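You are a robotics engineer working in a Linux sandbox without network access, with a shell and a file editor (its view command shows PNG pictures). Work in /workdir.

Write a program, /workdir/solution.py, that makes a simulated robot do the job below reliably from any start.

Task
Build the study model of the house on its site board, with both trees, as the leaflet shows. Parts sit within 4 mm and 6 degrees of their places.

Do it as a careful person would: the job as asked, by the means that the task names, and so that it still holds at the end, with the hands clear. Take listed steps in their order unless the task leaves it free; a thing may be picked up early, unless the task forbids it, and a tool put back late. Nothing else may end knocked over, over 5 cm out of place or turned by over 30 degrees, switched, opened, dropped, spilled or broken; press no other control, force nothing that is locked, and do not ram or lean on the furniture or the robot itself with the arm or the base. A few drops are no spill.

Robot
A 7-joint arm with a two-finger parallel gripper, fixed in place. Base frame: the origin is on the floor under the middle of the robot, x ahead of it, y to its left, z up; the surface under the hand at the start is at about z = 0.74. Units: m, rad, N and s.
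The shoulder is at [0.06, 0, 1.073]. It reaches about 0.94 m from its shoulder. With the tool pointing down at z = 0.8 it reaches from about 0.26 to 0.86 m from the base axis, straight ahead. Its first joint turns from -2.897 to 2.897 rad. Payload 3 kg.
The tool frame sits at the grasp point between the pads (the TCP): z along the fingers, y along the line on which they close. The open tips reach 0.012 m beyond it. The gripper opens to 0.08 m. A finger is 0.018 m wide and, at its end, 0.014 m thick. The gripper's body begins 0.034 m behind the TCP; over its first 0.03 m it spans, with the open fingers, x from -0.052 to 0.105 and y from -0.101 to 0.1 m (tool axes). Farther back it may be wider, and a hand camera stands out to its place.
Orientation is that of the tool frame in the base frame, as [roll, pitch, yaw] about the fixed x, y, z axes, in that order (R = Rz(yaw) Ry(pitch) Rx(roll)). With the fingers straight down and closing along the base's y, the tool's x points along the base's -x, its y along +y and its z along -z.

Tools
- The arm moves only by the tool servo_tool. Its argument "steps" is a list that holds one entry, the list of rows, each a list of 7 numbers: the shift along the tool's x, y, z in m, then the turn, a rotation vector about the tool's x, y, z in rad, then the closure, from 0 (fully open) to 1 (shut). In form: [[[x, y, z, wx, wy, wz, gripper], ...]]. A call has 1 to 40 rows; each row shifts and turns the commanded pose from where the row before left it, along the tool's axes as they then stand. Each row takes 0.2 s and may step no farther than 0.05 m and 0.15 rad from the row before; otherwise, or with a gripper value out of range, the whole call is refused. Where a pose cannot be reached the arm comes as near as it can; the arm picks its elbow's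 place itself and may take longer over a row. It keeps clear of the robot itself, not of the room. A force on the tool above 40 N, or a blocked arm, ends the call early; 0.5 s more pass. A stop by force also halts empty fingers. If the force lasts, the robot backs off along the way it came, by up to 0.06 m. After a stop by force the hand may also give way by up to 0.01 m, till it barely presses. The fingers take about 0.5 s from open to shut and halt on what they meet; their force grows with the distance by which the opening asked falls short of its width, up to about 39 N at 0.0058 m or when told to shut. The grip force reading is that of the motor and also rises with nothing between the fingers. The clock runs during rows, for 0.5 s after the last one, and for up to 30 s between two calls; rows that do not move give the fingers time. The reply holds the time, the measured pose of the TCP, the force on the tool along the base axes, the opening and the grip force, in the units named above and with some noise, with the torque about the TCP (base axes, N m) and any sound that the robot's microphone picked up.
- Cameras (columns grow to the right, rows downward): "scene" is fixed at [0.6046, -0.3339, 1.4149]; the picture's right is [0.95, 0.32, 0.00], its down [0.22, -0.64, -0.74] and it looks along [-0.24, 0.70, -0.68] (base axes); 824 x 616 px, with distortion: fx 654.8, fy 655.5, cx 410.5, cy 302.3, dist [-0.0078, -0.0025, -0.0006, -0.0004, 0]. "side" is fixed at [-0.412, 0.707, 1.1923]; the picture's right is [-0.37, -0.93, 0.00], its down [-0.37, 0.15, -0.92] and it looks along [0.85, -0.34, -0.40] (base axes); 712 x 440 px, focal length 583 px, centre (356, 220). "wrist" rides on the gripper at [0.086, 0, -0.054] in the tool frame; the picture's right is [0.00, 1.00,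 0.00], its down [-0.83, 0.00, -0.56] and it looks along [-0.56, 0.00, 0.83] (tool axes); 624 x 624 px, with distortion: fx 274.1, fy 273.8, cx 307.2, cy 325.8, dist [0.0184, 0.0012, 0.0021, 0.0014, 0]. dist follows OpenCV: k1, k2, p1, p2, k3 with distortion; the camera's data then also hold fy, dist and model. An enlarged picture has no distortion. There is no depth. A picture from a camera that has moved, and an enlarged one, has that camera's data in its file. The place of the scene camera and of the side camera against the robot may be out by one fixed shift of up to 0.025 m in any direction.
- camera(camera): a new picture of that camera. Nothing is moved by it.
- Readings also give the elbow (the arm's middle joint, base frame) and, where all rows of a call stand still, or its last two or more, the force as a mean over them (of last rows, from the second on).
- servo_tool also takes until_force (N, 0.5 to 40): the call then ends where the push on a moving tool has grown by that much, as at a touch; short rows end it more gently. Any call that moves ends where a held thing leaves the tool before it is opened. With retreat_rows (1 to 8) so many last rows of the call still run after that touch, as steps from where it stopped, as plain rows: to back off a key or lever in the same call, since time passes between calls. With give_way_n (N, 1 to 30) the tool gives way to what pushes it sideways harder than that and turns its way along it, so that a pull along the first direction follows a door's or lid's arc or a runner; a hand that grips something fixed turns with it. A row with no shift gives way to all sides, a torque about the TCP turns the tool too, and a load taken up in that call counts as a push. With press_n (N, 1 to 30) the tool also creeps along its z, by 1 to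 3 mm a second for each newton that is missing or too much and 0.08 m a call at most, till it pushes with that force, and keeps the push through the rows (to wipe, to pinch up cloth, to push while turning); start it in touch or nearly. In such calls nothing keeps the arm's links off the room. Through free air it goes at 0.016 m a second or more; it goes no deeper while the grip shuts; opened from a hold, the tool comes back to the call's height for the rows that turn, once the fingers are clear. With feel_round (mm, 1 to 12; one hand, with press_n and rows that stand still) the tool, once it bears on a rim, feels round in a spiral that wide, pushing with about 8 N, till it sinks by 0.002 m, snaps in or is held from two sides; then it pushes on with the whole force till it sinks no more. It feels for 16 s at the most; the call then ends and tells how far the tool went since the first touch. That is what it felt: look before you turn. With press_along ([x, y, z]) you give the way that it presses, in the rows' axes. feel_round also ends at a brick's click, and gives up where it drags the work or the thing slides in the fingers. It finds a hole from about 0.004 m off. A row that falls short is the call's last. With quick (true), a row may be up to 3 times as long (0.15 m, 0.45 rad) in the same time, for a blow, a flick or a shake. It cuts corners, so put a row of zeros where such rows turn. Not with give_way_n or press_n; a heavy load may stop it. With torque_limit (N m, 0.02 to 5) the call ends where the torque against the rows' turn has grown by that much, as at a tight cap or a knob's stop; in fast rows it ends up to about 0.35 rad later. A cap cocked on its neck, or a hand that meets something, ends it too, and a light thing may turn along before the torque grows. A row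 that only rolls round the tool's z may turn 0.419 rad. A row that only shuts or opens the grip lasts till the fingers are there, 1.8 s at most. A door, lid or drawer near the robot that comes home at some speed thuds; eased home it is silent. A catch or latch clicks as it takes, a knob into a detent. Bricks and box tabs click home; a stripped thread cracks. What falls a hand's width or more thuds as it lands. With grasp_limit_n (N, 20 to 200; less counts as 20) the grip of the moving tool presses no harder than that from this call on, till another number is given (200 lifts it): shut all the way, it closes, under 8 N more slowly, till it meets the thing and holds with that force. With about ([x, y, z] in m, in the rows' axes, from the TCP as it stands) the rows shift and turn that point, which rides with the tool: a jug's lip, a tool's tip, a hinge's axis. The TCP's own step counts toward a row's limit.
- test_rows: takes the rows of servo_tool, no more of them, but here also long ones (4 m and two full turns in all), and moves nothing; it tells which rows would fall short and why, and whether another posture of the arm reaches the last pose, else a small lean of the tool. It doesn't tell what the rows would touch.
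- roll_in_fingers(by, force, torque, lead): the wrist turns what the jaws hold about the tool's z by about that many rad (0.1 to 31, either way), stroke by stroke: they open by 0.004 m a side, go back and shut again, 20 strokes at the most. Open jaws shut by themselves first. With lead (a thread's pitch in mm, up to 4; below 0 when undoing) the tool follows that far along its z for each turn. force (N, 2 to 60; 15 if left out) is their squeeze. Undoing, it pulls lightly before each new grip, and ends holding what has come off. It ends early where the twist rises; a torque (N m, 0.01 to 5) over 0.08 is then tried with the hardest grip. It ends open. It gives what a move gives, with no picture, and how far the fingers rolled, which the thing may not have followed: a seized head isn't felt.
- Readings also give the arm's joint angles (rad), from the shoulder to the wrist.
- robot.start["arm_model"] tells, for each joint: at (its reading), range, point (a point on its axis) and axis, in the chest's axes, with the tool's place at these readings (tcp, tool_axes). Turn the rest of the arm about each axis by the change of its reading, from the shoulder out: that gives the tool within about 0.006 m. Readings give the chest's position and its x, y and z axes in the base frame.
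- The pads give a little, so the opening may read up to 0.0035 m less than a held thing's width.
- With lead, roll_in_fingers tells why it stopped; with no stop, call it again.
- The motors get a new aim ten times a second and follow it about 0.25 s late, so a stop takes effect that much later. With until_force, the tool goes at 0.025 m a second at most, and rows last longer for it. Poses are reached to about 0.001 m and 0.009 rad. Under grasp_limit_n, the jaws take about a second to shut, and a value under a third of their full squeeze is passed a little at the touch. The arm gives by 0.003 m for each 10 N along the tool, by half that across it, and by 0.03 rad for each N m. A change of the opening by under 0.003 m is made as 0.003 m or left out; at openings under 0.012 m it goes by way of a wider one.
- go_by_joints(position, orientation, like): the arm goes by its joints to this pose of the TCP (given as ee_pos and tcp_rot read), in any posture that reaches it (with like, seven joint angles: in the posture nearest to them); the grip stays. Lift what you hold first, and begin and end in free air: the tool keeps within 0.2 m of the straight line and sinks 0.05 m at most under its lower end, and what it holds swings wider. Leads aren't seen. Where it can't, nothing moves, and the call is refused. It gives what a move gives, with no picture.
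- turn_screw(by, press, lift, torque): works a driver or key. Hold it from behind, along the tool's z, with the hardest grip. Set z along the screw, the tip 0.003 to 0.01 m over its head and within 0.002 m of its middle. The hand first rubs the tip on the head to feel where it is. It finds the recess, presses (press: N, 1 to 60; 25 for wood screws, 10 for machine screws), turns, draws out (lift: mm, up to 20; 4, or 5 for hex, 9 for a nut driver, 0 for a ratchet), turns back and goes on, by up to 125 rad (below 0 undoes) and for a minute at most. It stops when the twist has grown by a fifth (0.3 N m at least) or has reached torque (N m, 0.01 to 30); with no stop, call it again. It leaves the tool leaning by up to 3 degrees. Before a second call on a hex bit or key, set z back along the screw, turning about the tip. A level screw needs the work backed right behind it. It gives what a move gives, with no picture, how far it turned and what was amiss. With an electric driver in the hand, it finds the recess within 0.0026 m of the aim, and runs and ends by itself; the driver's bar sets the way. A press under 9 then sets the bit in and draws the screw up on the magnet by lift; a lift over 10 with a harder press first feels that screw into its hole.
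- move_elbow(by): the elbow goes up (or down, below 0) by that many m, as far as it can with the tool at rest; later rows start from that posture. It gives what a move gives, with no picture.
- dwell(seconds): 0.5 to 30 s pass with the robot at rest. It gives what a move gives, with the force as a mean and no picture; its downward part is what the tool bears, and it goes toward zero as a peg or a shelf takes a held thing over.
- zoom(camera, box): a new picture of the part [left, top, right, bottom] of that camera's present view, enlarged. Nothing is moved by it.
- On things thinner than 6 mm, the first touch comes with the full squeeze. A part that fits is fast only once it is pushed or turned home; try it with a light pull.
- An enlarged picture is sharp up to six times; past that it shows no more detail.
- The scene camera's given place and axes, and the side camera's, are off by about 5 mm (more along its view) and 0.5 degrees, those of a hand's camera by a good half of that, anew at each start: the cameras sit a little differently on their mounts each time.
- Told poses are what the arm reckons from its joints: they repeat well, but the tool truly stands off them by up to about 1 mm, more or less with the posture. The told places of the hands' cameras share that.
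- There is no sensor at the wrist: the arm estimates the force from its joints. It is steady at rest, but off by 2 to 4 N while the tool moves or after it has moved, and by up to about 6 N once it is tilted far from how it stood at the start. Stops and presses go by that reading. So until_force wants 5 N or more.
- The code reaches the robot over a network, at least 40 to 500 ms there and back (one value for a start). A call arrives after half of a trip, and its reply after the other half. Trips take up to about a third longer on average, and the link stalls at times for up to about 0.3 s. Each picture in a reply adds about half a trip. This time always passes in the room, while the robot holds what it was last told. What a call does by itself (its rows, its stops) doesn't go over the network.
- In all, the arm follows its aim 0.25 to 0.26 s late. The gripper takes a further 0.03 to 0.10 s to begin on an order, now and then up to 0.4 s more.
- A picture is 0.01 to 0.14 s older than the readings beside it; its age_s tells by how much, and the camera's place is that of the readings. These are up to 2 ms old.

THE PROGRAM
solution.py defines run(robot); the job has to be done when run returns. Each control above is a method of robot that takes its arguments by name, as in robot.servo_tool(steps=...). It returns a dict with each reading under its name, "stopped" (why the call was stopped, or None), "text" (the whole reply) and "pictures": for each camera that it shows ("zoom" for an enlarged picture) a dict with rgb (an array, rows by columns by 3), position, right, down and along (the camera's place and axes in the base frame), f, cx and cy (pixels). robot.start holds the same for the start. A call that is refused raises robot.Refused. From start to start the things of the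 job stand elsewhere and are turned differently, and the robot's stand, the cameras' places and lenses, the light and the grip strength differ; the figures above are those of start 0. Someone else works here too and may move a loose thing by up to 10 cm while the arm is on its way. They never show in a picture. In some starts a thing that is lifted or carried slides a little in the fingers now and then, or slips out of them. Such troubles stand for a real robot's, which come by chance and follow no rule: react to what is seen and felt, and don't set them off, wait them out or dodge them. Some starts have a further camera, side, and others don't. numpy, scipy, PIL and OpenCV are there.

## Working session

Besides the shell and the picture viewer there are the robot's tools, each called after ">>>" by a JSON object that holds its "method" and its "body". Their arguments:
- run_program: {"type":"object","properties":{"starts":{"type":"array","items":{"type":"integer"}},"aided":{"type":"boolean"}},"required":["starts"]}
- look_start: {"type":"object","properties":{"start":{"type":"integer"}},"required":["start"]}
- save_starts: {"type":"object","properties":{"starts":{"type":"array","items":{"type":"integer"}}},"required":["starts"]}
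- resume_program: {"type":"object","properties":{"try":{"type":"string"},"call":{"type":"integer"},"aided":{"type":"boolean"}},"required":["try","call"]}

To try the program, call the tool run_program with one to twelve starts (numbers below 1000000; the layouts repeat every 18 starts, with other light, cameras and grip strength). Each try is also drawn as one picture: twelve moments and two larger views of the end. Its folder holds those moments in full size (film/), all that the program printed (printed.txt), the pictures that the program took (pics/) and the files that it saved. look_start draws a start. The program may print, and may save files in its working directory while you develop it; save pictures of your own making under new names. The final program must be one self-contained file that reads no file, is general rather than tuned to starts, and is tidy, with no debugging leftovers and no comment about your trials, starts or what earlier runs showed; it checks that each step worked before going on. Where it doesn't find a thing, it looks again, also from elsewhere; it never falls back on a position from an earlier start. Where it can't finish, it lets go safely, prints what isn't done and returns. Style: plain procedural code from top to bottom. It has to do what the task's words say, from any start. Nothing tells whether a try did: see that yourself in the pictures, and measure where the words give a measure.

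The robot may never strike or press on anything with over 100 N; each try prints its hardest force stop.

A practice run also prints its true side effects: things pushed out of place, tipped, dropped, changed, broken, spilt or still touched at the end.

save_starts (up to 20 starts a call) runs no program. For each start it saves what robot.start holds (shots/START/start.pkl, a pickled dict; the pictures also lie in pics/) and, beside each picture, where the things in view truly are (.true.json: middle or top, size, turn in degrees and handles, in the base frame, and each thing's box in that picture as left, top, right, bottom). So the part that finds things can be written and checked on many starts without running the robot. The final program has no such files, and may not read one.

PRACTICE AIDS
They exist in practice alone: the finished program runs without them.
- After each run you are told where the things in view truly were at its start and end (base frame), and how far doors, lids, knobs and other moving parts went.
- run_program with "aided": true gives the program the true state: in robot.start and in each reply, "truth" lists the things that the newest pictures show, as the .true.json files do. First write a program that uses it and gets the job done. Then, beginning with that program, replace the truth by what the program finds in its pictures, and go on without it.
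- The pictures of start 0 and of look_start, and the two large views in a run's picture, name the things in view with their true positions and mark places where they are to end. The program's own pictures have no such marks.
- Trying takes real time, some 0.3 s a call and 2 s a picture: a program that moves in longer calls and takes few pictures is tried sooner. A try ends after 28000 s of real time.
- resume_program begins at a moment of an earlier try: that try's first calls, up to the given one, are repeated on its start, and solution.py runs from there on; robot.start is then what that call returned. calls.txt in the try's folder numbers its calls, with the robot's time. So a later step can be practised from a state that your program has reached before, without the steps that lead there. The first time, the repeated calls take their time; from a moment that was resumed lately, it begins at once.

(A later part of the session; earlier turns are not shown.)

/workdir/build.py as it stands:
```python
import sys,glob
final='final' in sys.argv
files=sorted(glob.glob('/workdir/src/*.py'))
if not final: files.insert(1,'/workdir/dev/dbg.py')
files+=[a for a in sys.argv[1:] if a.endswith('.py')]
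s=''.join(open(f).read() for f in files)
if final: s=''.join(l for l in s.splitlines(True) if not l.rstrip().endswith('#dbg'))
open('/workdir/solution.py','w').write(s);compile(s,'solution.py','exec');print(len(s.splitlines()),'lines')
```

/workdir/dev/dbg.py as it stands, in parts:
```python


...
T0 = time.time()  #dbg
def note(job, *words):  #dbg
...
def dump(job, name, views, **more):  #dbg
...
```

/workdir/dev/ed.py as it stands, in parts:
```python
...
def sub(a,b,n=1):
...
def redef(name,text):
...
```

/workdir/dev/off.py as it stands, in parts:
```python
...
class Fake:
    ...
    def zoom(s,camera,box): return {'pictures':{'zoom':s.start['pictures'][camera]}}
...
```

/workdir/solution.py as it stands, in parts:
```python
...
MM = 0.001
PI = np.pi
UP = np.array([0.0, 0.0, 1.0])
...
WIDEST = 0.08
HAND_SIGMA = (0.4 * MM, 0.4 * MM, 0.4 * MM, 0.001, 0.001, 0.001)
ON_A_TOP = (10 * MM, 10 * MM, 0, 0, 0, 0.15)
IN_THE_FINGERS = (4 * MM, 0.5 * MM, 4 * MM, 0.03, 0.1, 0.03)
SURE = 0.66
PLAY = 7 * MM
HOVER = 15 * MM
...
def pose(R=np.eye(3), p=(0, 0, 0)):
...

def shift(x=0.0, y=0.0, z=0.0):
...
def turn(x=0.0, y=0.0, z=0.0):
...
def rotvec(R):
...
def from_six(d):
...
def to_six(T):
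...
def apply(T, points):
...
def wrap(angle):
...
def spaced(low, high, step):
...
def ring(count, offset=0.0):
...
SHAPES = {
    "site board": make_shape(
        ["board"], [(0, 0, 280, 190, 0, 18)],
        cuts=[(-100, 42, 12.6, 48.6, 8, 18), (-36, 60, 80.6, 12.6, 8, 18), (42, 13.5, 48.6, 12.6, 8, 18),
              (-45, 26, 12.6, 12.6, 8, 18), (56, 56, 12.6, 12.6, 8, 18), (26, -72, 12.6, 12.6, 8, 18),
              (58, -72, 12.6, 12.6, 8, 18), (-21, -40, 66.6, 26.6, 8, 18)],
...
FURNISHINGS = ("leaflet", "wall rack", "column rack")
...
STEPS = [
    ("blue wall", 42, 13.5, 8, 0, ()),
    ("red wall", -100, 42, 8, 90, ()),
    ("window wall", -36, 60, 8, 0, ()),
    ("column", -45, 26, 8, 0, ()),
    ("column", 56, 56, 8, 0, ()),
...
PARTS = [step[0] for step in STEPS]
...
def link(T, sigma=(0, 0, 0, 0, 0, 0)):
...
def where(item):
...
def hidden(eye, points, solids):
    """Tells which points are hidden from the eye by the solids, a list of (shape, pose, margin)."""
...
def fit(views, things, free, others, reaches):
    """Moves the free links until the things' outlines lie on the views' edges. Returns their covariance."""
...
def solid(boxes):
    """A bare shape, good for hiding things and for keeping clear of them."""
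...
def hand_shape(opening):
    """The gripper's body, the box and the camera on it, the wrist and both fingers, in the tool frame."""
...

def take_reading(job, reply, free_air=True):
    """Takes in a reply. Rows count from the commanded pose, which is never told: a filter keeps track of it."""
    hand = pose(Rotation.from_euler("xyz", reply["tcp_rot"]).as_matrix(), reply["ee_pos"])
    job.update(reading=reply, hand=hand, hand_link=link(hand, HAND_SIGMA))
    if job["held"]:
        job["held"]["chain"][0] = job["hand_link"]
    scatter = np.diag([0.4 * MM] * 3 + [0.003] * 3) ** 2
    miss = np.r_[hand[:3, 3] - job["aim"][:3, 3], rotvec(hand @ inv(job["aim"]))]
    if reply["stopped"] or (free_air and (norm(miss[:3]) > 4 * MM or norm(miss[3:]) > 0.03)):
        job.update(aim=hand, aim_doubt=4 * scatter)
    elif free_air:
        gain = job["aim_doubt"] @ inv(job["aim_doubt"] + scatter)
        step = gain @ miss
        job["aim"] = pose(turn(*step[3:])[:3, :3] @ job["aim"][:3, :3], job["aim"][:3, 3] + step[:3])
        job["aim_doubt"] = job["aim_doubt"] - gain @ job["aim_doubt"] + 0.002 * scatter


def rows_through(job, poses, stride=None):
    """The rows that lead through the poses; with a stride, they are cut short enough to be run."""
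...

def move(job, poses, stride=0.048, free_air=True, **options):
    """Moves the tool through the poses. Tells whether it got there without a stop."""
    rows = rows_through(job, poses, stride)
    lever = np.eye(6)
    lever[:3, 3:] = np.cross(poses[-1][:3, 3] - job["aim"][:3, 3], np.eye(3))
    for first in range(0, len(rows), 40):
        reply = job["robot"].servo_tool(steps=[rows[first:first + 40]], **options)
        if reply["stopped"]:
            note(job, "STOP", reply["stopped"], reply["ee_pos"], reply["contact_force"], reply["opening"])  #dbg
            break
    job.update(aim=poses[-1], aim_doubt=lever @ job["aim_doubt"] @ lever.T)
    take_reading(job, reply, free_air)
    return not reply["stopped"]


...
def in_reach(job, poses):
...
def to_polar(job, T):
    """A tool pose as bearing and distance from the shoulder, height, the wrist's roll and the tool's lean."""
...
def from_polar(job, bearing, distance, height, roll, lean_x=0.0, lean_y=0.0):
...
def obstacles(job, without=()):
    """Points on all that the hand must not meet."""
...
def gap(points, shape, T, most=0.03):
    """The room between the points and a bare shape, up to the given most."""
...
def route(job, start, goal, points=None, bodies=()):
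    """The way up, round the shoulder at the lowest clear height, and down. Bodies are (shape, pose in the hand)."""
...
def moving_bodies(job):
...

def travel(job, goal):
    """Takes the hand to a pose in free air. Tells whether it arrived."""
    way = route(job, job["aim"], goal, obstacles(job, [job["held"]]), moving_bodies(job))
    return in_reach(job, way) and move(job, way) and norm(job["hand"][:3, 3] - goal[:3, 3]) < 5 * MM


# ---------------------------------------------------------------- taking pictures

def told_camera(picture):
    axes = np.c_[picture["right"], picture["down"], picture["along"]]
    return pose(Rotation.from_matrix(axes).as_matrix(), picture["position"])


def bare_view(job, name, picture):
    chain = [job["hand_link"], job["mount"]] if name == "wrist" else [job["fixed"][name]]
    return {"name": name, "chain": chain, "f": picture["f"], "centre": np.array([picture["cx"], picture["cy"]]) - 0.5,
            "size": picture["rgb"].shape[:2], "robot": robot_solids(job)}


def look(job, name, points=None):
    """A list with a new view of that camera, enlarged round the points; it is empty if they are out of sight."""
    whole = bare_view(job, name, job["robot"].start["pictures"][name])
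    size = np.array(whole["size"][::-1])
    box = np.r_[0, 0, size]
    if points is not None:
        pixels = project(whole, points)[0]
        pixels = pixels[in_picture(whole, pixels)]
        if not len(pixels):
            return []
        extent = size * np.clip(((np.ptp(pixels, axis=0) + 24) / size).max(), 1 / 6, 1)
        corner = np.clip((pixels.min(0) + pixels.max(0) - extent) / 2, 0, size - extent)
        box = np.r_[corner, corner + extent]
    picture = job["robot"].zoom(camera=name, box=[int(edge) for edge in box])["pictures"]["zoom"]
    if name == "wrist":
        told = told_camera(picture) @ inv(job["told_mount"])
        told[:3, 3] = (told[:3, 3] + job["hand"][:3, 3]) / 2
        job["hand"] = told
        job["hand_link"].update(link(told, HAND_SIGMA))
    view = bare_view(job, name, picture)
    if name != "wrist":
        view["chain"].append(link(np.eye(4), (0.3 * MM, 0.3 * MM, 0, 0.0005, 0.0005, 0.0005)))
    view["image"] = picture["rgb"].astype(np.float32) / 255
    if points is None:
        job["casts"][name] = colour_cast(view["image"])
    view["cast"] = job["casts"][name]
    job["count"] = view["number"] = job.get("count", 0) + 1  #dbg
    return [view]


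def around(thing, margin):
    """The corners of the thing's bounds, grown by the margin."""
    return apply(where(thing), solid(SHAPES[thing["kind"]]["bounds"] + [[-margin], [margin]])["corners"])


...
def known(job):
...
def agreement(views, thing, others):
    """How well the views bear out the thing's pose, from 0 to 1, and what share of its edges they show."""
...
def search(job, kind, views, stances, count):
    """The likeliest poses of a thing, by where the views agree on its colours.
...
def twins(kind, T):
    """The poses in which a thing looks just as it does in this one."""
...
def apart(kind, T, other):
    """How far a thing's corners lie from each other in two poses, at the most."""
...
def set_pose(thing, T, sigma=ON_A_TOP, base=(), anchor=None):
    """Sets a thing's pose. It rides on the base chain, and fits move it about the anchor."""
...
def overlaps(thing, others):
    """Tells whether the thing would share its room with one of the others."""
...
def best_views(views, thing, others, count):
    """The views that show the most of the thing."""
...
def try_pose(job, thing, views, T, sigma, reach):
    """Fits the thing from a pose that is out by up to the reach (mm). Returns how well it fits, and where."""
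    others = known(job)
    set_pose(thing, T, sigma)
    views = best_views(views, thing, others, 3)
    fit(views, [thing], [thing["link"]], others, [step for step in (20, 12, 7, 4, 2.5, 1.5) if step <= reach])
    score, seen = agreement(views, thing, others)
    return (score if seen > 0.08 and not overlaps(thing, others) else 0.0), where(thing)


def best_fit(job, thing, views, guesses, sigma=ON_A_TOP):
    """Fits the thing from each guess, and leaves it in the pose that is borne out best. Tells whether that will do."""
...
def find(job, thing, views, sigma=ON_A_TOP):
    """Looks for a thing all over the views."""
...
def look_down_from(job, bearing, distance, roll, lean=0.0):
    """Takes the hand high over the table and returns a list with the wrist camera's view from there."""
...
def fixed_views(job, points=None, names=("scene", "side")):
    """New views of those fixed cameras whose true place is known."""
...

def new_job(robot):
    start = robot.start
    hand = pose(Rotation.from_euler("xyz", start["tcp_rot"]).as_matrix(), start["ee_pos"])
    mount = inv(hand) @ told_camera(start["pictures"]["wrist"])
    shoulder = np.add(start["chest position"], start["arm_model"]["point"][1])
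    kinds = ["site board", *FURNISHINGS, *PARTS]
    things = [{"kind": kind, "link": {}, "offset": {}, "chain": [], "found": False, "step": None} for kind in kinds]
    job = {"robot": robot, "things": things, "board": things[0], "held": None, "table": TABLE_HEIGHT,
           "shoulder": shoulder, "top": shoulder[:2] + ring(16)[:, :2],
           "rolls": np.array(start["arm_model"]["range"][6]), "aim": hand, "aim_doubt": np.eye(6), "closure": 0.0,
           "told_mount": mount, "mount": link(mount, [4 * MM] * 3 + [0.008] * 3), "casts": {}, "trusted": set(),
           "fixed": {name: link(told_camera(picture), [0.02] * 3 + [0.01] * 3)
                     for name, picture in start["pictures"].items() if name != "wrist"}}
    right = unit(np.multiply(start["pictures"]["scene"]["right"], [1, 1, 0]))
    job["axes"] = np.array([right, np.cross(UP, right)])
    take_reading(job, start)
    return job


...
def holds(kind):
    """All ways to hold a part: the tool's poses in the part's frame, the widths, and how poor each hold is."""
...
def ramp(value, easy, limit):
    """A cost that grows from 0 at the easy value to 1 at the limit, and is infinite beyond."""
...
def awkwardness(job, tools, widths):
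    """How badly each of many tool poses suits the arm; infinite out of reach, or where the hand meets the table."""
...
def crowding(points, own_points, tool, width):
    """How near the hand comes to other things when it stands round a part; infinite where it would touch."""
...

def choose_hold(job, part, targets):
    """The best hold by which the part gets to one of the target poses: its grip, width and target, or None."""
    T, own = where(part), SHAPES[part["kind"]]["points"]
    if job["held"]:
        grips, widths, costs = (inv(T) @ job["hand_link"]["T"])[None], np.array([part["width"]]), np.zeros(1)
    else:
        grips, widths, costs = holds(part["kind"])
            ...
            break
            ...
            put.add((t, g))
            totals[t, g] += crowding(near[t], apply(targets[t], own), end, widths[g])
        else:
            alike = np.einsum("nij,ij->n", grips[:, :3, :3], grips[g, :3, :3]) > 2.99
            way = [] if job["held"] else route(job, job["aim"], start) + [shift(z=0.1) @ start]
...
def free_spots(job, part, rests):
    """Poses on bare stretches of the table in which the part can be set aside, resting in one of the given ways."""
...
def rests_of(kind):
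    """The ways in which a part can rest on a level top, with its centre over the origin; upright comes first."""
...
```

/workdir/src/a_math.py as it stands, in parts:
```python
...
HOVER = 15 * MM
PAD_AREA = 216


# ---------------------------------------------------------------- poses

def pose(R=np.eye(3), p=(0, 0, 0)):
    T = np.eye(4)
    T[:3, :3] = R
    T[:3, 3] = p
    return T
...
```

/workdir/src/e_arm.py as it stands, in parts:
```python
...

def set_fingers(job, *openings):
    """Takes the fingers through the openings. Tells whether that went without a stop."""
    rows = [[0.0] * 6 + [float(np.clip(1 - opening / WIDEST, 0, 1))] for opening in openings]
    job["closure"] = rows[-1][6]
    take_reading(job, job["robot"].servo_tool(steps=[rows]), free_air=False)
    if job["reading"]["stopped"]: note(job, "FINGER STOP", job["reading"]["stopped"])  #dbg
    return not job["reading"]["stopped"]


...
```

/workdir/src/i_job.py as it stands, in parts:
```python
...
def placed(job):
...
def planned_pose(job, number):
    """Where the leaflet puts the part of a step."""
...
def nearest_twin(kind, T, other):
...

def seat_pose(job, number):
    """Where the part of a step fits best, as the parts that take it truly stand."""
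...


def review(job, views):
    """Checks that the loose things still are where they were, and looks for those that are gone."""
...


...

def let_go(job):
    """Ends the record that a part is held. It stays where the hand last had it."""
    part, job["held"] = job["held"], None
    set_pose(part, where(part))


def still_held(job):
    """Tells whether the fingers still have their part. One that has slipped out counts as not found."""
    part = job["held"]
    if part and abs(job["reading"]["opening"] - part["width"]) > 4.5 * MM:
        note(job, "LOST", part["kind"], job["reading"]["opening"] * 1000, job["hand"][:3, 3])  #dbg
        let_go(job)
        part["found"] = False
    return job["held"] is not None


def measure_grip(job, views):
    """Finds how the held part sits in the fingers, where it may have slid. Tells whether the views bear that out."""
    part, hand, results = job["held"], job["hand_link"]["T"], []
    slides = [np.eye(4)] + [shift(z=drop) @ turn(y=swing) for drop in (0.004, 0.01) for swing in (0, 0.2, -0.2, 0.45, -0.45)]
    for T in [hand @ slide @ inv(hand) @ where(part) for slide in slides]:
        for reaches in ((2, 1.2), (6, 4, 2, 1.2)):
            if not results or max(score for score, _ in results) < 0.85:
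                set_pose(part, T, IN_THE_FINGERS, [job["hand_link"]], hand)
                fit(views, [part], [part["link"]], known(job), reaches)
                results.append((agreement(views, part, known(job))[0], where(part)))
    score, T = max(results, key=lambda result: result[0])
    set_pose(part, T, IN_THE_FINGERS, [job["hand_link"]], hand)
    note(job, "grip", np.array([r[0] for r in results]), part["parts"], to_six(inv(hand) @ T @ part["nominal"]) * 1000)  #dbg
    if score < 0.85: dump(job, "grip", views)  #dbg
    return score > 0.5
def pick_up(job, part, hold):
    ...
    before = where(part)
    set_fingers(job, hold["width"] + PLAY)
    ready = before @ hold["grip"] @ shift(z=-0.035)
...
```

```bash
cd /workdir && cat > /tmp/e3.py <<'EOF'
exec(open('/workdir/dev/ed.py').read())
sub('IN_THE_FINGERS = (4 * MM, 0.5 * MM, 4 * MM, 0.03, 0.1, 0.03)\n','''ANYHOW = (5 * MM, 5 * MM, 5 * MM, 0.15, 0.15, 0.15)
FIRMLY_HELD = (1 * MM, 0.5 * MM, 0.5 * MM, 0.01, 0.005, 0.02)
LOOSELY_HELD = (4 * MM, 0.5 * MM, 4 * MM, 0.03, 0.15, 0.03)
''')
sub('PAD_AREA = 216\n','''PAD_AREA = 216
POOR_HOLD = 5.0


def require(condition, trouble):
    """Breaks off the present action unless the condition holds. The job then goes on from what is known."""
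    if not condition:
        raise RuntimeError(trouble)
''')
redef('take_reading','''
def let_go(job):
    """Ends the record that a part is held. It stays where the hand last had it."""
    part, job["held"] = job["held"], None
    set_pose(part, where(part))


def take_reading(job, reply, free_air=True):
    """Takes in a reply. Rows count from the commanded pose, which is never told: a filter keeps track of it."""
    hand = pose(Rotation.from_euler("xyz", reply["tcp_rot"]).as_matrix(), reply["ee_pos"])
    job.update(reading=reply, hand=hand, hand_link=link(hand, HAND_SIGMA))
    scatter = np.diag([0.4 * MM] * 3 + [0.003] * 3) ** 2
    miss = np.r_[hand[:3, 3] - job["aim"][:3, 3], rotvec(hand @ inv(job["aim"]))]
    if reply["stopped"] or (free_air and (norm(miss[:3]) > 4 * MM or norm(miss[3:]) > 0.03)):
        job.update(aim=hand, aim_doubt=4 * scatter)
    elif free_air:
        gain = job["aim_doubt"] @ inv(job["aim_doubt"] + scatter)
        step = gain @ miss
        job["aim"] = pose(turn(*step[3:])[:3, :3] @ job["aim"][:3, :3], job["aim"][:3, 3] + step[:3])
        job["aim_doubt"] = job["aim_doubt"] - gain @ job["aim_doubt"] + 0.002 * scatter
    if reply["stopped"]: note(job, "STOP", reply["stopped"], reply["ee_pos"], reply["contact_force"], reply["opening"])  #dbg
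    part = job["held"]
    if part:
        part["chain"][0] = job["hand_link"]
        if abs(reply["opening"] - part["width"] + 1 * MM) > 4.5 * MM:
            let_go(job)
            part["found"] = False
        require(part["found"], f"the {part['kind']} slipped out of the fingers")
    require(not reply["stopped"], f"the arm was stopped ({reply['stopped']})")
''')
redef('move','''
def move(job, poses, stride=0.048, free_air=True, **options):
    """Moves the tool through the poses."""
    rows = rows_through(job, poses, stride)
    lever = np.eye(6)
    lever[:3, 3:] = np.cross(poses[-1][:3, 3] - job["aim"][:3, 3], np.eye(3))
    for first in range(0, len(rows), 40):
        reply = job["robot"].servo_tool(steps=[rows[first:first + 40]], **options)
        if reply["stopped"]:
            break
    job.update(aim=poses[-1], aim_doubt=lever @ job["aim_doubt"] @ lever.T)
    take_reading(job, reply, free_air)
    require(not free_air or norm(job["hand"][:3, 3] - poses[-1][:3, 3]) < 5 * MM, "the arm fell short")
''')
redef('set_fingers','''
def set_fingers(job, *openings):
    """Takes the fingers through the openings."""
    rows = [[0.0] * 6 + [float(np.clip(1 - opening / WIDEST, 0, 1))] for opening in openings]
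    job["closure"] = rows[-1][6]
    take_reading(job, job["robot"].servo_tool(steps=[rows]), free_air=False)
''')
redef('travel','''
def travel(job, goal):
    """Takes the hand to a pose in free air. Tells whether the arm can go that way."""
    way = route(job, job["aim"], goal, obstacles(job, [job["held"]]), moving_bodies(job))
    if not in_reach(job, way):
        return False
    move(job, way)
    return True


def raised(job, tool):
    """The tool pose straight above this one in which the hand and what it holds clear the loose parts."""
    lowest = min(apply(tool @ T, shape["corners"])[:, 2].min() for shape, T in moving_bodies(job))
    return shift(z=max(job["table"] + 0.1 - lowest, 0.04)) @ tool


def rise(job):
    """Takes the hand straight up, clear of what stands near it."""
    goal = raised(job, shift(z=job["table"] - job["aim"][2, 3]) @ job["aim"])
    goal[2, 3] = max(goal[2, 3], job["aim"][2, 3])
    points = obstacles(job, [job["held"]])
    while goal[2, 3] < job["table"] + 0.25 and any(
            gap(points, shape, goal @ T) < 0.02 for shape, T in moving_bodies(job)):
        goal[2, 3] += 0.01
    if goal[2, 3] > job["aim"][2, 3] + 2 * MM:
        move(job, [goal], 0.02)


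def stand_back(job):
    """Takes the empty hand high over the near side of the table, with the elbow straight above the arm."""
    bearing = to_polar(job, where(job["board"]))[0]
    home = from_polar(job, bearing, 0.42, job["table"] + 0.3, -0.6)
    travel(job, home)
    angles = list(job["reading"]["joint angles"])
    angles[0], angles[2], angles[4], angles[6] = bearing, 0.0, 0.0, -0.6
    orientation = Rotation.from_matrix(home[:3, :3]).as_euler("xyz")
    reply = job["robot"].go_by_joints(position=home[:3, 3].tolist(), orientation=orientation.tolist(), like=angles)
    note(job, "HOME", np.array(job["reading"]["joint angles"]), np.array(reply["joint angles"]))  #dbg
    job.update(aim=home, aim_doubt=np.eye(6))
    take_reading(job, reply)


def wound_up(job):
    """Tells whether the elbow has drifted to one side."""
    sideways = wrap(to_polar(job, job["hand"])[0] - to_polar(job, where(job["board"]))[0])
    return abs(job["reading"]["joint angles"][2]) > 0.3 + 0.5 * abs(sideways)
''')
sub('''    job["count"] = view["number"] = job.get("count", 0) + 1  #dbg
''','''    job["count"] = view["number"] = job.get("count", 0) + 1; job["truth"] = reply.get("truth")  #dbg
''')
sub('''    picture = job["robot"].zoom(camera=name, box=[int(edge) for edge in box])["pictures"]["zoom"]
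''','''    reply = job["robot"].zoom(camera=name, box=[int(edge) for edge in box])
    picture = reply["pictures"]["zoom"]
''')
sub('''    return (score if seen > 0.08 and not overlaps(thing, others) else 0.0), where(thing)''','''    refuted = any(kind == thing["kind"] and apart(kind, where(thing), T) < 5 * MM for kind, T in job["refuted"])
    return (score if seen > 0.08 and not (refuted or overlaps(thing, others)) else 0.0), where(thing)''')
sub('''"casts": {}, "trusted": set(),''','''"casts": {}, "trusted": set(), "refuted": [],''')
sub('''            totals[t, g] += crowding(near[t], apply(targets[t], own), end, widths[g])
''','''            totals[t, g] += crowding(near[t], apply(targets[t], own), end, widths[g])
            totals[t, g] += blindness(job, shift(z=HOVER) @ end, False) if job["held"] else 0
''')
sub('''def choose_hold(job''','''def blindness(job, tool, backdrop):
    """How much of the held part the cameras would not see in this tool pose, or not see before the bare table."""
    part = job["held"]
    points = apply(tool @ inv(job["hand_link"]["T"]) @ where(part), SHAPES[part["kind"]]["skin"][::7, :3])
    solids = [(SHAPES[thing["kind"]], where(thing), 4 * MM * backdrop) for thing in known(job) if thing is not part]
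    solids.append((hand_shape(round(part["width"], 3)), tool, 0))
    shares = []
    for camera in [tool @ job["mount"]["T"]] + [job["fixed"][name]["T"] for name in job["trusted"]]:
        eye = camera[:3, 3]
        ends = eye + (points - eye) * np.clip((job["table"] - eye[2]) / (points[:, 2:] - eye[2]), 1, 5 if backdrop else 1)
        shares.append(hidden(eye, ends, solids).mean())
    return shares[0] + 0.7 * min(shares[1:], default=0)


def choose_hold(job''')
redef('seat_pose','')
s=open('/workdir/src_bak2/i_job.py').read()
head=s[:s.index('def review(job')]
open('/workdir/src/i_job.py','w').write(head+'''def review(job, views, things):
    """Checks that the things still are where they were, and looks for those that are gone."""
    for thing in things:
        score, seen = agreement(best_views(views, thing, known(job), 1), thing, known(job))
        if seen > 0.2 and score < 0.45:
            note(job, "REVIEW", thing["kind"], score, seen, thing["parts"])  #dbg
            dump(job, "review", views)  #dbg
            thing["step"] = None
            best_fit(job, thing, views, [where(thing)]) or find(job, thing, views)


def loose(job):
    return [thing for thing in known(job) if thing["step"] is None and thing is not job["held"]]


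def sits_in_place(job, part, number):
    """Looks closely whether a part sits where a step wants it. If so, it rides on the board from now on."""
    board, reach = job["board"], SHAPES[part["kind"]]["bounds"][1, :2].max()
    seat = seat_pose(job, number)
    set_pose(part, seat, (0.3 * MM, 0.3 * MM, 0, 0, 0, 0.3 * MM / reach), board["chain"], seat)
    points = np.vstack([around(part, 0.01), seat[:3, 3] + 0.07 * ring(8)])
    views = look(job, "wrist", points) + fixed_views(job, points, ["scene"])
    set_pose(board, where(board))
    others = [thing for thing in known(job) if thing is not job["held"]] + [part]
    dump(job, "confirm", views, number=number)  #dbg
    fit(views, [part, board] + placed(job), [part["link"], board["link"]] + view_links(views), others, (2, 1.0))
    score = agreement(views, part, others)[0]
    rival = new_thing(part["kind"])
    others = [thing for thing in others if thing is not part]
    set_pose(rival, where(part), ANYHOW)
    fit(views, [rival], [rival["link"]], others, (7, 4, 2.5, 1.5))
    askew = apart(part["kind"], where(rival), seat) > 3 * MM and agreement(views, rival, others)[0] > score + 0.04
    note(job, "confirm", number, score, part["parts"], "rival", agreement(views, rival, others)[0], apart(part["kind"], where(rival), seat) * 1000, to_six(inv(planned_pose(job, number)) @ where(part))[[0, 1, 5]] * 1000)  #dbg
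    return score > 0.55 and not askew and apart(part["kind"], where(part), seat) < 2.5 * MM


def look_for(job, thing):
    """Looks for a thing from several sides: first round its last place, then all along the table."""
    bearing = to_polar(job, where(job["board"]))[0]
    places = [to_polar(job, where(thing))[:2]] if thing["chain"] else []
    guesses = [where(thing)] if thing["chain"] else []
    thing["chain"] = []
    for bearing, distance in places + [(bearing + offset, 0.55) for offset in (0.0, -0.6, 0.6)]:
        views = []
        for roll in (0.0, -2.0, 1.8):
            views += look_down_from(job, bearing + 0.05 * np.sin(roll) / distance, distance - 0.05 * np.cos(roll), roll)
        views += fixed_views(job, names=["scene"])
        dump(job, "lost", views, kind=thing["kind"])  #dbg
        review(job, views, loose(job))
        if best_fit(job, thing, views, guesses, ANYHOW) or find(job, thing, views):
            return
        stances = [(shift(z=level) @ rest, 2 * PI) for level in (0, 18 * MM) for rest in rests_of(thing["kind"])]
        if best_fit(job, thing, views, search(job, thing["kind"], views, stances, 6), ANYHOW):
            return
    job["refuted"].clear()
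    raise RuntimeError(f"a {thing['kind']} was not found")


# ---------------------------------------------------------------- taking and carrying

def fit_grip(job, views, slides):
    """Fits the held part as it last sat in the fingers and as if it had slid in the given ways.

    It is left as it last sat. Returns how well that fits, how well the best slide fits, and the part's pose after it.
    """
    part, pads = job["held"], job["hand_link"]["T"] @ shift(z=5.5 * MM)
    cameras = view_links(view for view in views if view["name"] != "wrist")
    trials = [(slide, LOOSELY_HELD, (6, 4, 2, 1.2)) for slide in slides]
    results = []
    for slide, sigma, reaches in trials + [(np.eye(4), sigma, (2.5, 1.2)) for sigma in (LOOSELY_HELD, FIRMLY_HELD)]:
        for one in cameras:
            one.update(link(np.eye(4), (2 * MM, 2 * MM, 0, 0, 0, 0)))
        set_pose(part, pads @ slide @ shift(z=-5.5 * MM) @ part["in hand"], sigma, [job["hand_link"]], pads)
        fit(views, [part], [part["link"]] + cameras, known(job), reaches)
        results.append((agreement(views, part, known(job))[0], where(part)))
    note(job, "grip", np.array([r[0] for r in results[::-1]]), part["parts"], to_six(inv(job["hand_link"]["T"]) @ where(part) @ part["nominal"]) * 1000, "best", to_six(inv(job["hand_link"]["T"]) @ max(results[:-1], key=lambda result: result[0])[1] @ part["nominal"])[::2] * 1000, true_slide(job))  #dbg
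    return results[-1][0], *max(results[:-1], key=lambda result: result[0])


def check_grip(job, views):
    """Tells whether the held part sits in the fingers as it did."""
    part = job["held"]
    firm, slid, T = fit_grip(job, views, [shift(z=2 * MM)])
    if firm < 0.45 or (slid > firm + part["doubt"] and apart(part["kind"], T, where(part)) > 1 * MM):
        note(job, "SLID?", firm, slid)  #dbg
        dump(job, "slid", views)  #dbg
        part.update(steady=False, doubt=part["doubt"] + 0.05)
    return part["steady"]


def inspect_grip(job):
    """Shows the held part to the cameras before the bare table, and learns anew how it sits in the fingers."""
    part = job["held"]
    rise(job)
    here = to_polar(job, raised(job, shift(z=job["table"] - job["aim"][2, 3]) @ job["aim"]))
    middle = to_polar(job, where(job["board"]))[0]
    tools = np.array([from_polar(job, middle + bearing, distance, here[2], roll, *here[4:]) for bearing, distance, roll in
                      itertools.product(np.linspace(-0.7, 0.7, 8), (0.4, 0.52, 0.64), spaced(*job["rolls"], 0.6))])
    costs = awkwardness(job, tools, np.full(len(tools), part["width"]))
    for k in np.flatnonzero(np.isfinite(costs)):
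        inland = cv2.pointPolygonTest(np.float32(job["top"]), tools[k, :2, 3].tolist(), True)
        costs[k] += (blindness(job, tools[k], True) + ramp(inland, 0.15, 0.05)
                     + 0.5 * norm(tools[k, :2, 3] - job["hand"][:2, 3]))
    require(any(travel(job, tools[k]) for k in np.argsort(costs)[:5]), "the part can't be shown to the cameras")
    views = look(job, "wrist", around(part, 0.025)) + fixed_views(job, around(part, 0.025))
    dump(job, "inspect", views)  #dbg
    slides = [shift(z=drop) @ turn(y=swing) for drop in (0, 5 * MM) for swing in (0, 0.15, -0.15, 0.35, -0.35, 0.6, -0.6)]
    _, score, T = fit_grip(job, views, slides)
    require(score > 0.5, f"the {part['kind']} is not seen in the fingers")
    part.update({"in hand": inv(job["hand_link"]["T"]) @ T, "steady": True})
    set_pose(part, T, FIRMLY_HELD, [job["hand_link"]], job["hand"])


def pick_up(job, part, hold):
    """Takes the part by the hold and lifts it."""
    kind, before, width = part["kind"], where(part), hold["width"]
    set_fingers(job, width + PLAY)
    ready = before @ hold["grip"] @ shift(z=-0.035)
    require(travel(job, raised(job, ready)), f"the {kind} is out of reach")
    review(job, look(job, "wrist") + fixed_views(job, names=["scene"]), loose(job))
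    require(part["found"] and apart(kind, where(part), before) < 5 * MM, f"the {kind} has been moved")
    require(np.isfinite(crowding(obstacles(job, [part]), np.zeros((0, 3)), before @ hold["grip"], width)),
            f"something has been put next to the {kind}")
    move(job, [ready], 0.02)
    views = look(job, "wrist", around(part, 0.01))
    dump(job, "ready", views)  #dbg
    if not best_fit(job, part, views, [before], ON_A_TOP if before[2, 2] > 0.99999 else ANYHOW):
        job["refuted"].append((kind, before))
    require(part["found"] and apart(kind, where(part), before) < 5 * MM, f"the {kind} is not where it was seen")
    rest = nearest_twin(kind, where(part), before)
    tool = rest @ hold["grip"]
    move(job, [tool @ shift(z=-0.025), tool], until_force=10)
    set_fingers(job, width, width - 3 * MM, 0.0)
    note(job, "closed", job["reading"]["opening"] * 1000, job["reading"]["gripper_force"], job["reading"]["contact_force"], to_six(inv(tool) @ job["hand"]) * 1000)  #dbg
    require(abs(job["reading"]["opening"] - width + 1 * MM) < 3.5 * MM, f"the fingers missed the {kind}")
    centred = from_six(to_six(inv(job["hand"]) @ tool) * [1, 0, 1, 0, 1, 0])
    part.update({"in hand": centred @ inv(hold["grip"]), "width": width, "steady": kind != "tree", "doubt": 0.06})
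    part["nominal"] = inv(part["in hand"])  #dbg
    job["held"] = part
    set_pose(part, job["hand"] @ part["in hand"], FIRMLY_HELD, [job["hand_link"]], job["hand"])
    move(job, [shift(z=0.014) @ job["aim"]], 0.005)
    move(job, [raised(job, tool)], 0.025)


def carry_over(job, targets):
    """Carries the held part over one of the target poses, and makes sure how it is held. Returns that pose."""
    part = job["held"]
    for _ in range(5):
        if not part["steady"]:
            inspect_grip(job)
        hold = choose_hold(job, part, targets)
        require(hold and travel(job, raised(job, hold["target"] @ hold["grip"])), "the part can't be carried as it is held")
        if check_grip(job, look(job, "wrist", around(part, 0.012))):
            return hold["target"]
    raise RuntimeError(f"the {part['kind']} keeps sliding in the fingers")


# ---------------------------------------------------------------- putting down

def held_pose(job):
    """The held part's pose as the arm reckons it."""
    return job["hand"] @ inv(job["hand_link"]["T"]) @ where(job["held"])


def tool_for(job, T):
    """The tool pose that puts the held part at a pose."""
    return T @ inv(held_pose(job)) @ job["hand"]


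def gauge(job, number):
    """Measures the held part against its seat. Returns the seat as the arm reckons it, or None after a slide."""
    part, board = job["held"], job["board"]
    seat = seat_pose(job, number)
    corners = solid(SHAPES[part["kind"]]["bounds"])["corners"]
    points = np.vstack([around(part, 0.01), apply(seat, corners), seat[:3, 3] + 0.07 * ring(8)])
    views = look(job, "wrist", points)
    if not check_grip(job, views):
        return None
    views += fixed_views(job, np.vstack([points, points * [1, 1, 0] + job["table"] * UP]))
    set_pose(board, where(board))
    dump(job, "gauge", views, number=number)  #dbg
    fit(views, [part, board] + placed(job), [part["link"], board["link"]] + view_links(views), known(job), (2.5, 1.5, 1))
    seat = nearest_twin(part["kind"], seat_pose(job, number), where(part))
    note(job, "gauge", to_six(inv(seat) @ where(part)) * 1000, "board", to_six(inv(board["link"]["prior"]) @ board["link"]["T"])[[0, 1, 5]] * 1000, np.array([agreement([v], t, known(job))[0] for t in (part, board) for v in views]))  #dbg
    board["found"] = agreement(views, board, known(job))[0] > 0.5
    require(board["found"], "the site board has been moved")
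    return job["hand"] @ inv(job["hand_link"]["T"]) @ seat


def misses(job, seat):
    """How far the held part's foot is from standing over the seat: along the arm's two level axes, and by its turn."""
    T = held_pose(job)
    reach = SHAPES[job["held"]["kind"]]["bounds"][1, :2].max()
    return np.r_[job["axes"] @ (T[:3, 3] - seat[:3, 3]), rotvec(T @ inv(seat))[2] * reach]


def settle(job, seat):
    """Lines the held part up over the seat.

    The arm does not follow changes under a millimetre, so each axis that is out goes away and comes back anew.
    """
    reach = SHAPES[job["held"]["kind"]]["bounds"][1, :2].max()
    for count in range(25):
        miss = misses(job, seat)
        out = np.abs(miss) > (0.12 + 0.004 * count) * MM
        if not out.any():
            break
        away = np.random.uniform(0.7, 1.3, 3) * np.sign(miss) * [3 * MM, 3 * MM, 0.025]
        foot = shift(*held_pose(job)[:3, 3])
        away, back = (shift(*step[:2] @ job["axes"]) @ foot @ turn(z=step[2]) @ inv(foot) @ job["aim"]
                      for step in (-away * out, -0.4 * miss / [1, 1, reach] * out))
        move(job, [away, away, back, back], free_air=False)
    note(job, "settle", count, misses(job, seat) * 1000)  #dbg


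def line_up(job, number, offset):
    """Brings the held part just over its seat, measuring and correcting. Returns the seat, or None after a slide."""
    kind = job["held"]["kind"]
    move(job, [tool_for(job, shift(z=HOVER) @ nearest_twin(kind, seat_pose(job, number), held_pose(job)))], 0.015)
    for last in (False, False, False, True):
        seat = gauge(job, number)
        if seat is None:
            return None
        seat = shift(*offset) @ seat
        if last or np.abs(misses(job, seat)).max() < 0.22 * MM:
            return seat
        if apart(kind, held_pose(job), shift(z=HOVER) @ seat) > 1.5 * MM:
            move(job, [tool_for(job, shift(z=HOVER) @ seat)], 0.01)
        settle(job, seat)


def lower(job, seat):
    """Lowers the held part in short steps until it bears on something. Tells whether that is at the seat's height."""
    start, top = job["aim"], job["hand"][:3, 3]
    depth = held_pose(job)[2, 3] - seat[2, 3]
    trace = []  #dbg
    for drop in np.linspace(0, depth + 2 * MM, 2 + int(depth / (2 * MM)))[1:]:
        move(job, [shift(z=-drop) @ start], 1.3 * MM, free_air=False)
        went = top - job["hand"][:3, 3]
        trace.append("%.1f:%.1f,%.1f,%.1f F%.0f" % (drop * 1000, *went * 1000, job["reading"]["contact_force"][2]))  #dbg
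        if drop - went[2] > 1.6 * MM or (drop < 5 * MM and norm(went[:2]) > 0.75 * MM):
            break
    note(job, "lower" if went[2] > depth - 1.5 * MM else "BLOCKED", depth * 1000, "left", (depth - went[2]) * 1000, *trace)  #dbg
    return went[2] > depth - 1.5 * MM


def release(job):
    """Opens the fingers where the held part rests, and draws the hand back."""
    move(job, [shift(z=job["hand"][2, 3] - job["aim"][2, 3] - 0.5 * MM) @ job["aim"]], free_air=False)
    width = job["held"]["width"]
    let_go(job)
    set_fingers(job, width + PLAY)
    move(job, [job["aim"] @ shift(z=-0.035)], 0.01)


def put_in(job, number):
    """Fits the held part into its seat and lets it go."""
    part = job["held"]
    carry_over(job, twins(part["kind"], seat_pose(job, number)))
    offsets = [np.zeros(3)] * 2 + list(0.5 * MM * ring(4) @ where(job["board"])[:3, :3].T)
    for _ in range(10):
        require(offsets, f"the {part['kind']} does not go in")
        if not part["steady"]:
            carry_over(job, twins(part["kind"], seat_pose(job, number)))
        seat = line_up(job, number, offsets[0])
        if seat is not None:
            above = job["aim"]
            if lower(job, seat) and sits_in_place(job, new_thing(part["kind"]), number):
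                release(job)
                part["found"] = sits_in_place(job, part, number)
                require(part["found"], f"the {part['kind']} does not sit in its place")
                part["step"] = number
                return
            move(job, [shift(z=2 * MM) @ above], 0.005)
            part["steady"] = len(offsets) < 6
            offsets.pop(0)
    raise RuntimeError(f"the {part['kind']} keeps sliding in the fingers")


def set_aside(job, targets):
    """Puts the held part down on the table in one of the poses."""
    part = job["held"]
    spot = carry_over(job, targets)
    move(job, [tool_for(job, shift(z=0.03) @ spot)], 0.02)
    move(job, [tool_for(job, shift(z=4 * MM) @ spot)], until_force=10)
    require(lower(job, spot) or lower(job, spot), f"the {part['kind']} does not come down on the table")
    release(job)
    set_pose(part, spot)


# ---------------------------------------------------------------- the job

def make_room(job, part):
    """Where no hold takes a part to its seat: sets it down elsewhere or another way, or moves a neighbour off."""
    kind, T = part["kind"], where(part)
    others = [thing for thing in loose(job) if thing is not part and thing["kind"] in PARTS]
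    gaps = [gap(apply(where(thing), SHAPES[thing["kind"]]["points"]), solid(SHAPES[kind]["bounds"]), T, 0.12)
            for thing in others]
    choices = [(part, rests_of(kind)[0])]
    choices += [(part, rest) for rest in rests_of(kind)[1:] if abs(rest[2, :3] @ T[2, :3]) < 0.7 > T[2, 2]]
    choices += [(others[k], rests_of(others[k]["kind"])[0]) for k in np.argsort(gaps) if gaps[k] < 0.11]
    for thing, rest in choices:
        spots = free_spots(job, thing, [rest])
        hold = choose_hold(job, thing, spots)
        if hold:
            note(job, "ASIDE", thing["kind"])  #dbg
            pick_up(job, thing, hold)
            set_aside(job, spots)
            return
    raise RuntimeError(f"the hand finds no hold on the {kind}")


def free_hand(job):
    """Ends whatever was broken off, so that the hand is empty and clear."""
    if not job["held"] and job["closure"] == 1:
        set_fingers(job, job["reading"]["opening"] + PLAY)
    rise(job)
    if job["held"]:
        set_aside(job, free_spots(job, job["held"], rests_of(job["held"]["kind"])[:1]))
        rise(job)


def work_on(job, number):
    """Takes the next action toward a step of the leaflet."""
    kind = STEPS[number][0]
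    free_hand(job)
    if wound_up(job):
        stand_back(job)
    spare = [thing for thing in job["things"] if thing["kind"] == kind and thing["step"] is None]
    for thing in [job["board"]] + spare:
        if not thing["found"]:
            look_for(job, thing)
    for part in spare:
        if apart(kind, where(part), seat_pose(job, number)) < 2.5 * MM:
            set_pose(part, seat_pose(job, number), base=job["board"]["chain"])
            part["step"] = number
            return
    for part in spare:
        hold = choose_hold(job, part, twins(kind, seat_pose(job, number)))
        if hold and hold["cost"] < POOR_HOLD:
            pick_up(job, part, hold)
            put_in(job, number)
            return
    make_room(job, spare[0])


def open_steps(job):
    return sorted(set(range(len(STEPS))) - {thing["step"] for thing in placed(job)})


def attempt(job, action, *arguments):
    """Runs an action, and prints why if it is broken off. Tells whether it ran to its end."""
    try:
        action(job, *arguments)
    except (RuntimeError, job["robot"].Refused) as trouble:
        print(f"Setback: {trouble}.")
        note(job, "SETBACK", trouble)  #dbg
        return False
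    return True


def run(robot):
    job = new_job(robot)
    if attempt(job, survey) or attempt(job, survey):
        actions = [0] * len(STEPS)
        while open_steps(job) and max(actions) < 8:
            number = open_steps(job)[0]
            actions[number] += 1
            note(job, "=== step", number, STEPS[number][0], actions[number])  #dbg
            attempt(job, work_on, number)
            if time.time() - T0 > 4500: break  #dbg
        attempt(job, free_hand)
        attempt(job, stand_back)
        print("actions", actions, "time", round(time.time() - T0), "pics", job["count"])  #dbg
    if open_steps(job):
        print(f"Not done: {', '.join(STEPS[number][0] for number in open_steps(job))}.")
''')
sub('''def around(thing''','''def view_links(views):
    """For each view, the link that takes up the error in its camera's place."""
    return [view["chain"][view["name"] != "wrist"] for view in views]


def around(thing''')
sub('''    kinds = ["site board", *FURNISHINGS, *PARTS]
    things = [{"kind": kind, "link": {}, "offset": {}, "chain": [], "found": False, "step": None} for kind in kinds]
''','''    things = [new_thing(kind) for kind in ("site board", *FURNISHINGS, *PARTS)]
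''')
sub('''def new_job(robot''','''def new_thing(kind):
    return {"kind": kind, "link": {}, "offset": {}, "chain": [], "found": False, "step": None}


def new_job(robot''')
EOF
python3 /tmp/e3.py; cat >> dev/dbg.py <<'EOF'
def true_slide(job):  #dbg
    tr, part = job.get("truth"), job["held"]  #dbg
    tr = tr.get("things", []) if isinstance(tr, dict) else tr  #dbg
    c = apply(where(part), SHAPES[part["kind"]]["middle"])  #dbg
    near = [t for t in tr or [] if "centre" in t and part["kind"].split()[0] in t["name"] and norm(t["centre"] - c) < 0.03]  #dbg
    return "TRUE %s" % (job["hand"][:3, :3].T @ (near[0]["centre"] - c) * 1000).round(1) if near else ""  #dbg
EOF
python3 build.py; head -c 900 shots/0/pics/000_scene.true.json; grep -l truth runs/*/printed.txt | head -3; python3 -m pyflakes solution.py 2>/dev/null | head
```

```text
1701 lines
{"time_s": 0.0, "things": [{"name": "site board", "centre": [0.411, 0.438, 0.749], "size": [0.28, 0.19, 0.018], "yaw": 139.0, "tilt": 0, "foot_top_z": [0.74, 0.758], "box": [362, 213, 557, 361]}, {"name": "window wall", "centre": [0.241, 0.721, 0.778], "size": [0.08, 0.012, 0.064], "yaw": -54.0, "tilt": 0, "foot_top_z": [0.746, 0.81], "box": [407, 145, 420, 179]}, {"name": "red wall", "centre": [0.159, 0.715, 0.778], "size": [0.048, 0.012, 0.064], "yaw": -54.0, "tilt": 0, "foot_top_z": [0.746, 0.81], "box": [364, 141, 374, 169]}, {"name": "blue wall", "centre": [0.151, 0.606, 0.778], "size": [0.048, 0.012, 0.064], "yaw": -54.0, "tilt": 0, "foot_top_z": [0.746, 0.81], "box": [337, 158, 351, 198]}, {"name": "model column", "centre": [0.559, 0.31, 0.782], "size": [0.012, 0.012, 0.073], "yaw": -47.0, "tilt": 0, "foot_top_z": [0.746, 0.819], "box": [525, 320, 541, 358]}, {"name": "model colum
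```

```bash
cd /workdir && cat > /tmp/e4.py <<'EOF'
exec(open('/workdir/dev/ed.py').read())
sub('''    """Ends the record that a part is held. It stays where the hand last had it."""
    part, job["held"] = job["held"], None
    set_pose(part, where(part))
''','''    """Ends the record that a part is held. It counts as not found, last seen where the hand had it."""
    part, job["held"] = job["held"], None
    part["found"] = False
    set_pose(part, where(part))
''')
sub('''            let_go(job)
            part["found"] = False
''','''            let_go(job)
''')
sub('''    release(job)
    set_pose(part, spot)
''','''    release(job)
    require(best_fit(job, part, look(job, "wrist", around(part, 0.01)), [spot]), f"the {part['kind']} did not stay put")
''')
EOF
python3 /tmp/e4.py; python3 build.py; python3 t10.py 2 7 | grep -i stair | cut -c1-170
```

```text
1701 lines
    NO HOLD staircase (1, 298) 265 0
    hold staircase 39 1 6.52 at [28.   12.12 82.53] w 10.0 pick [ 0.85 -0.34  0.   -0.26] put [ 0.53  1.6   0.   -0.26]
```

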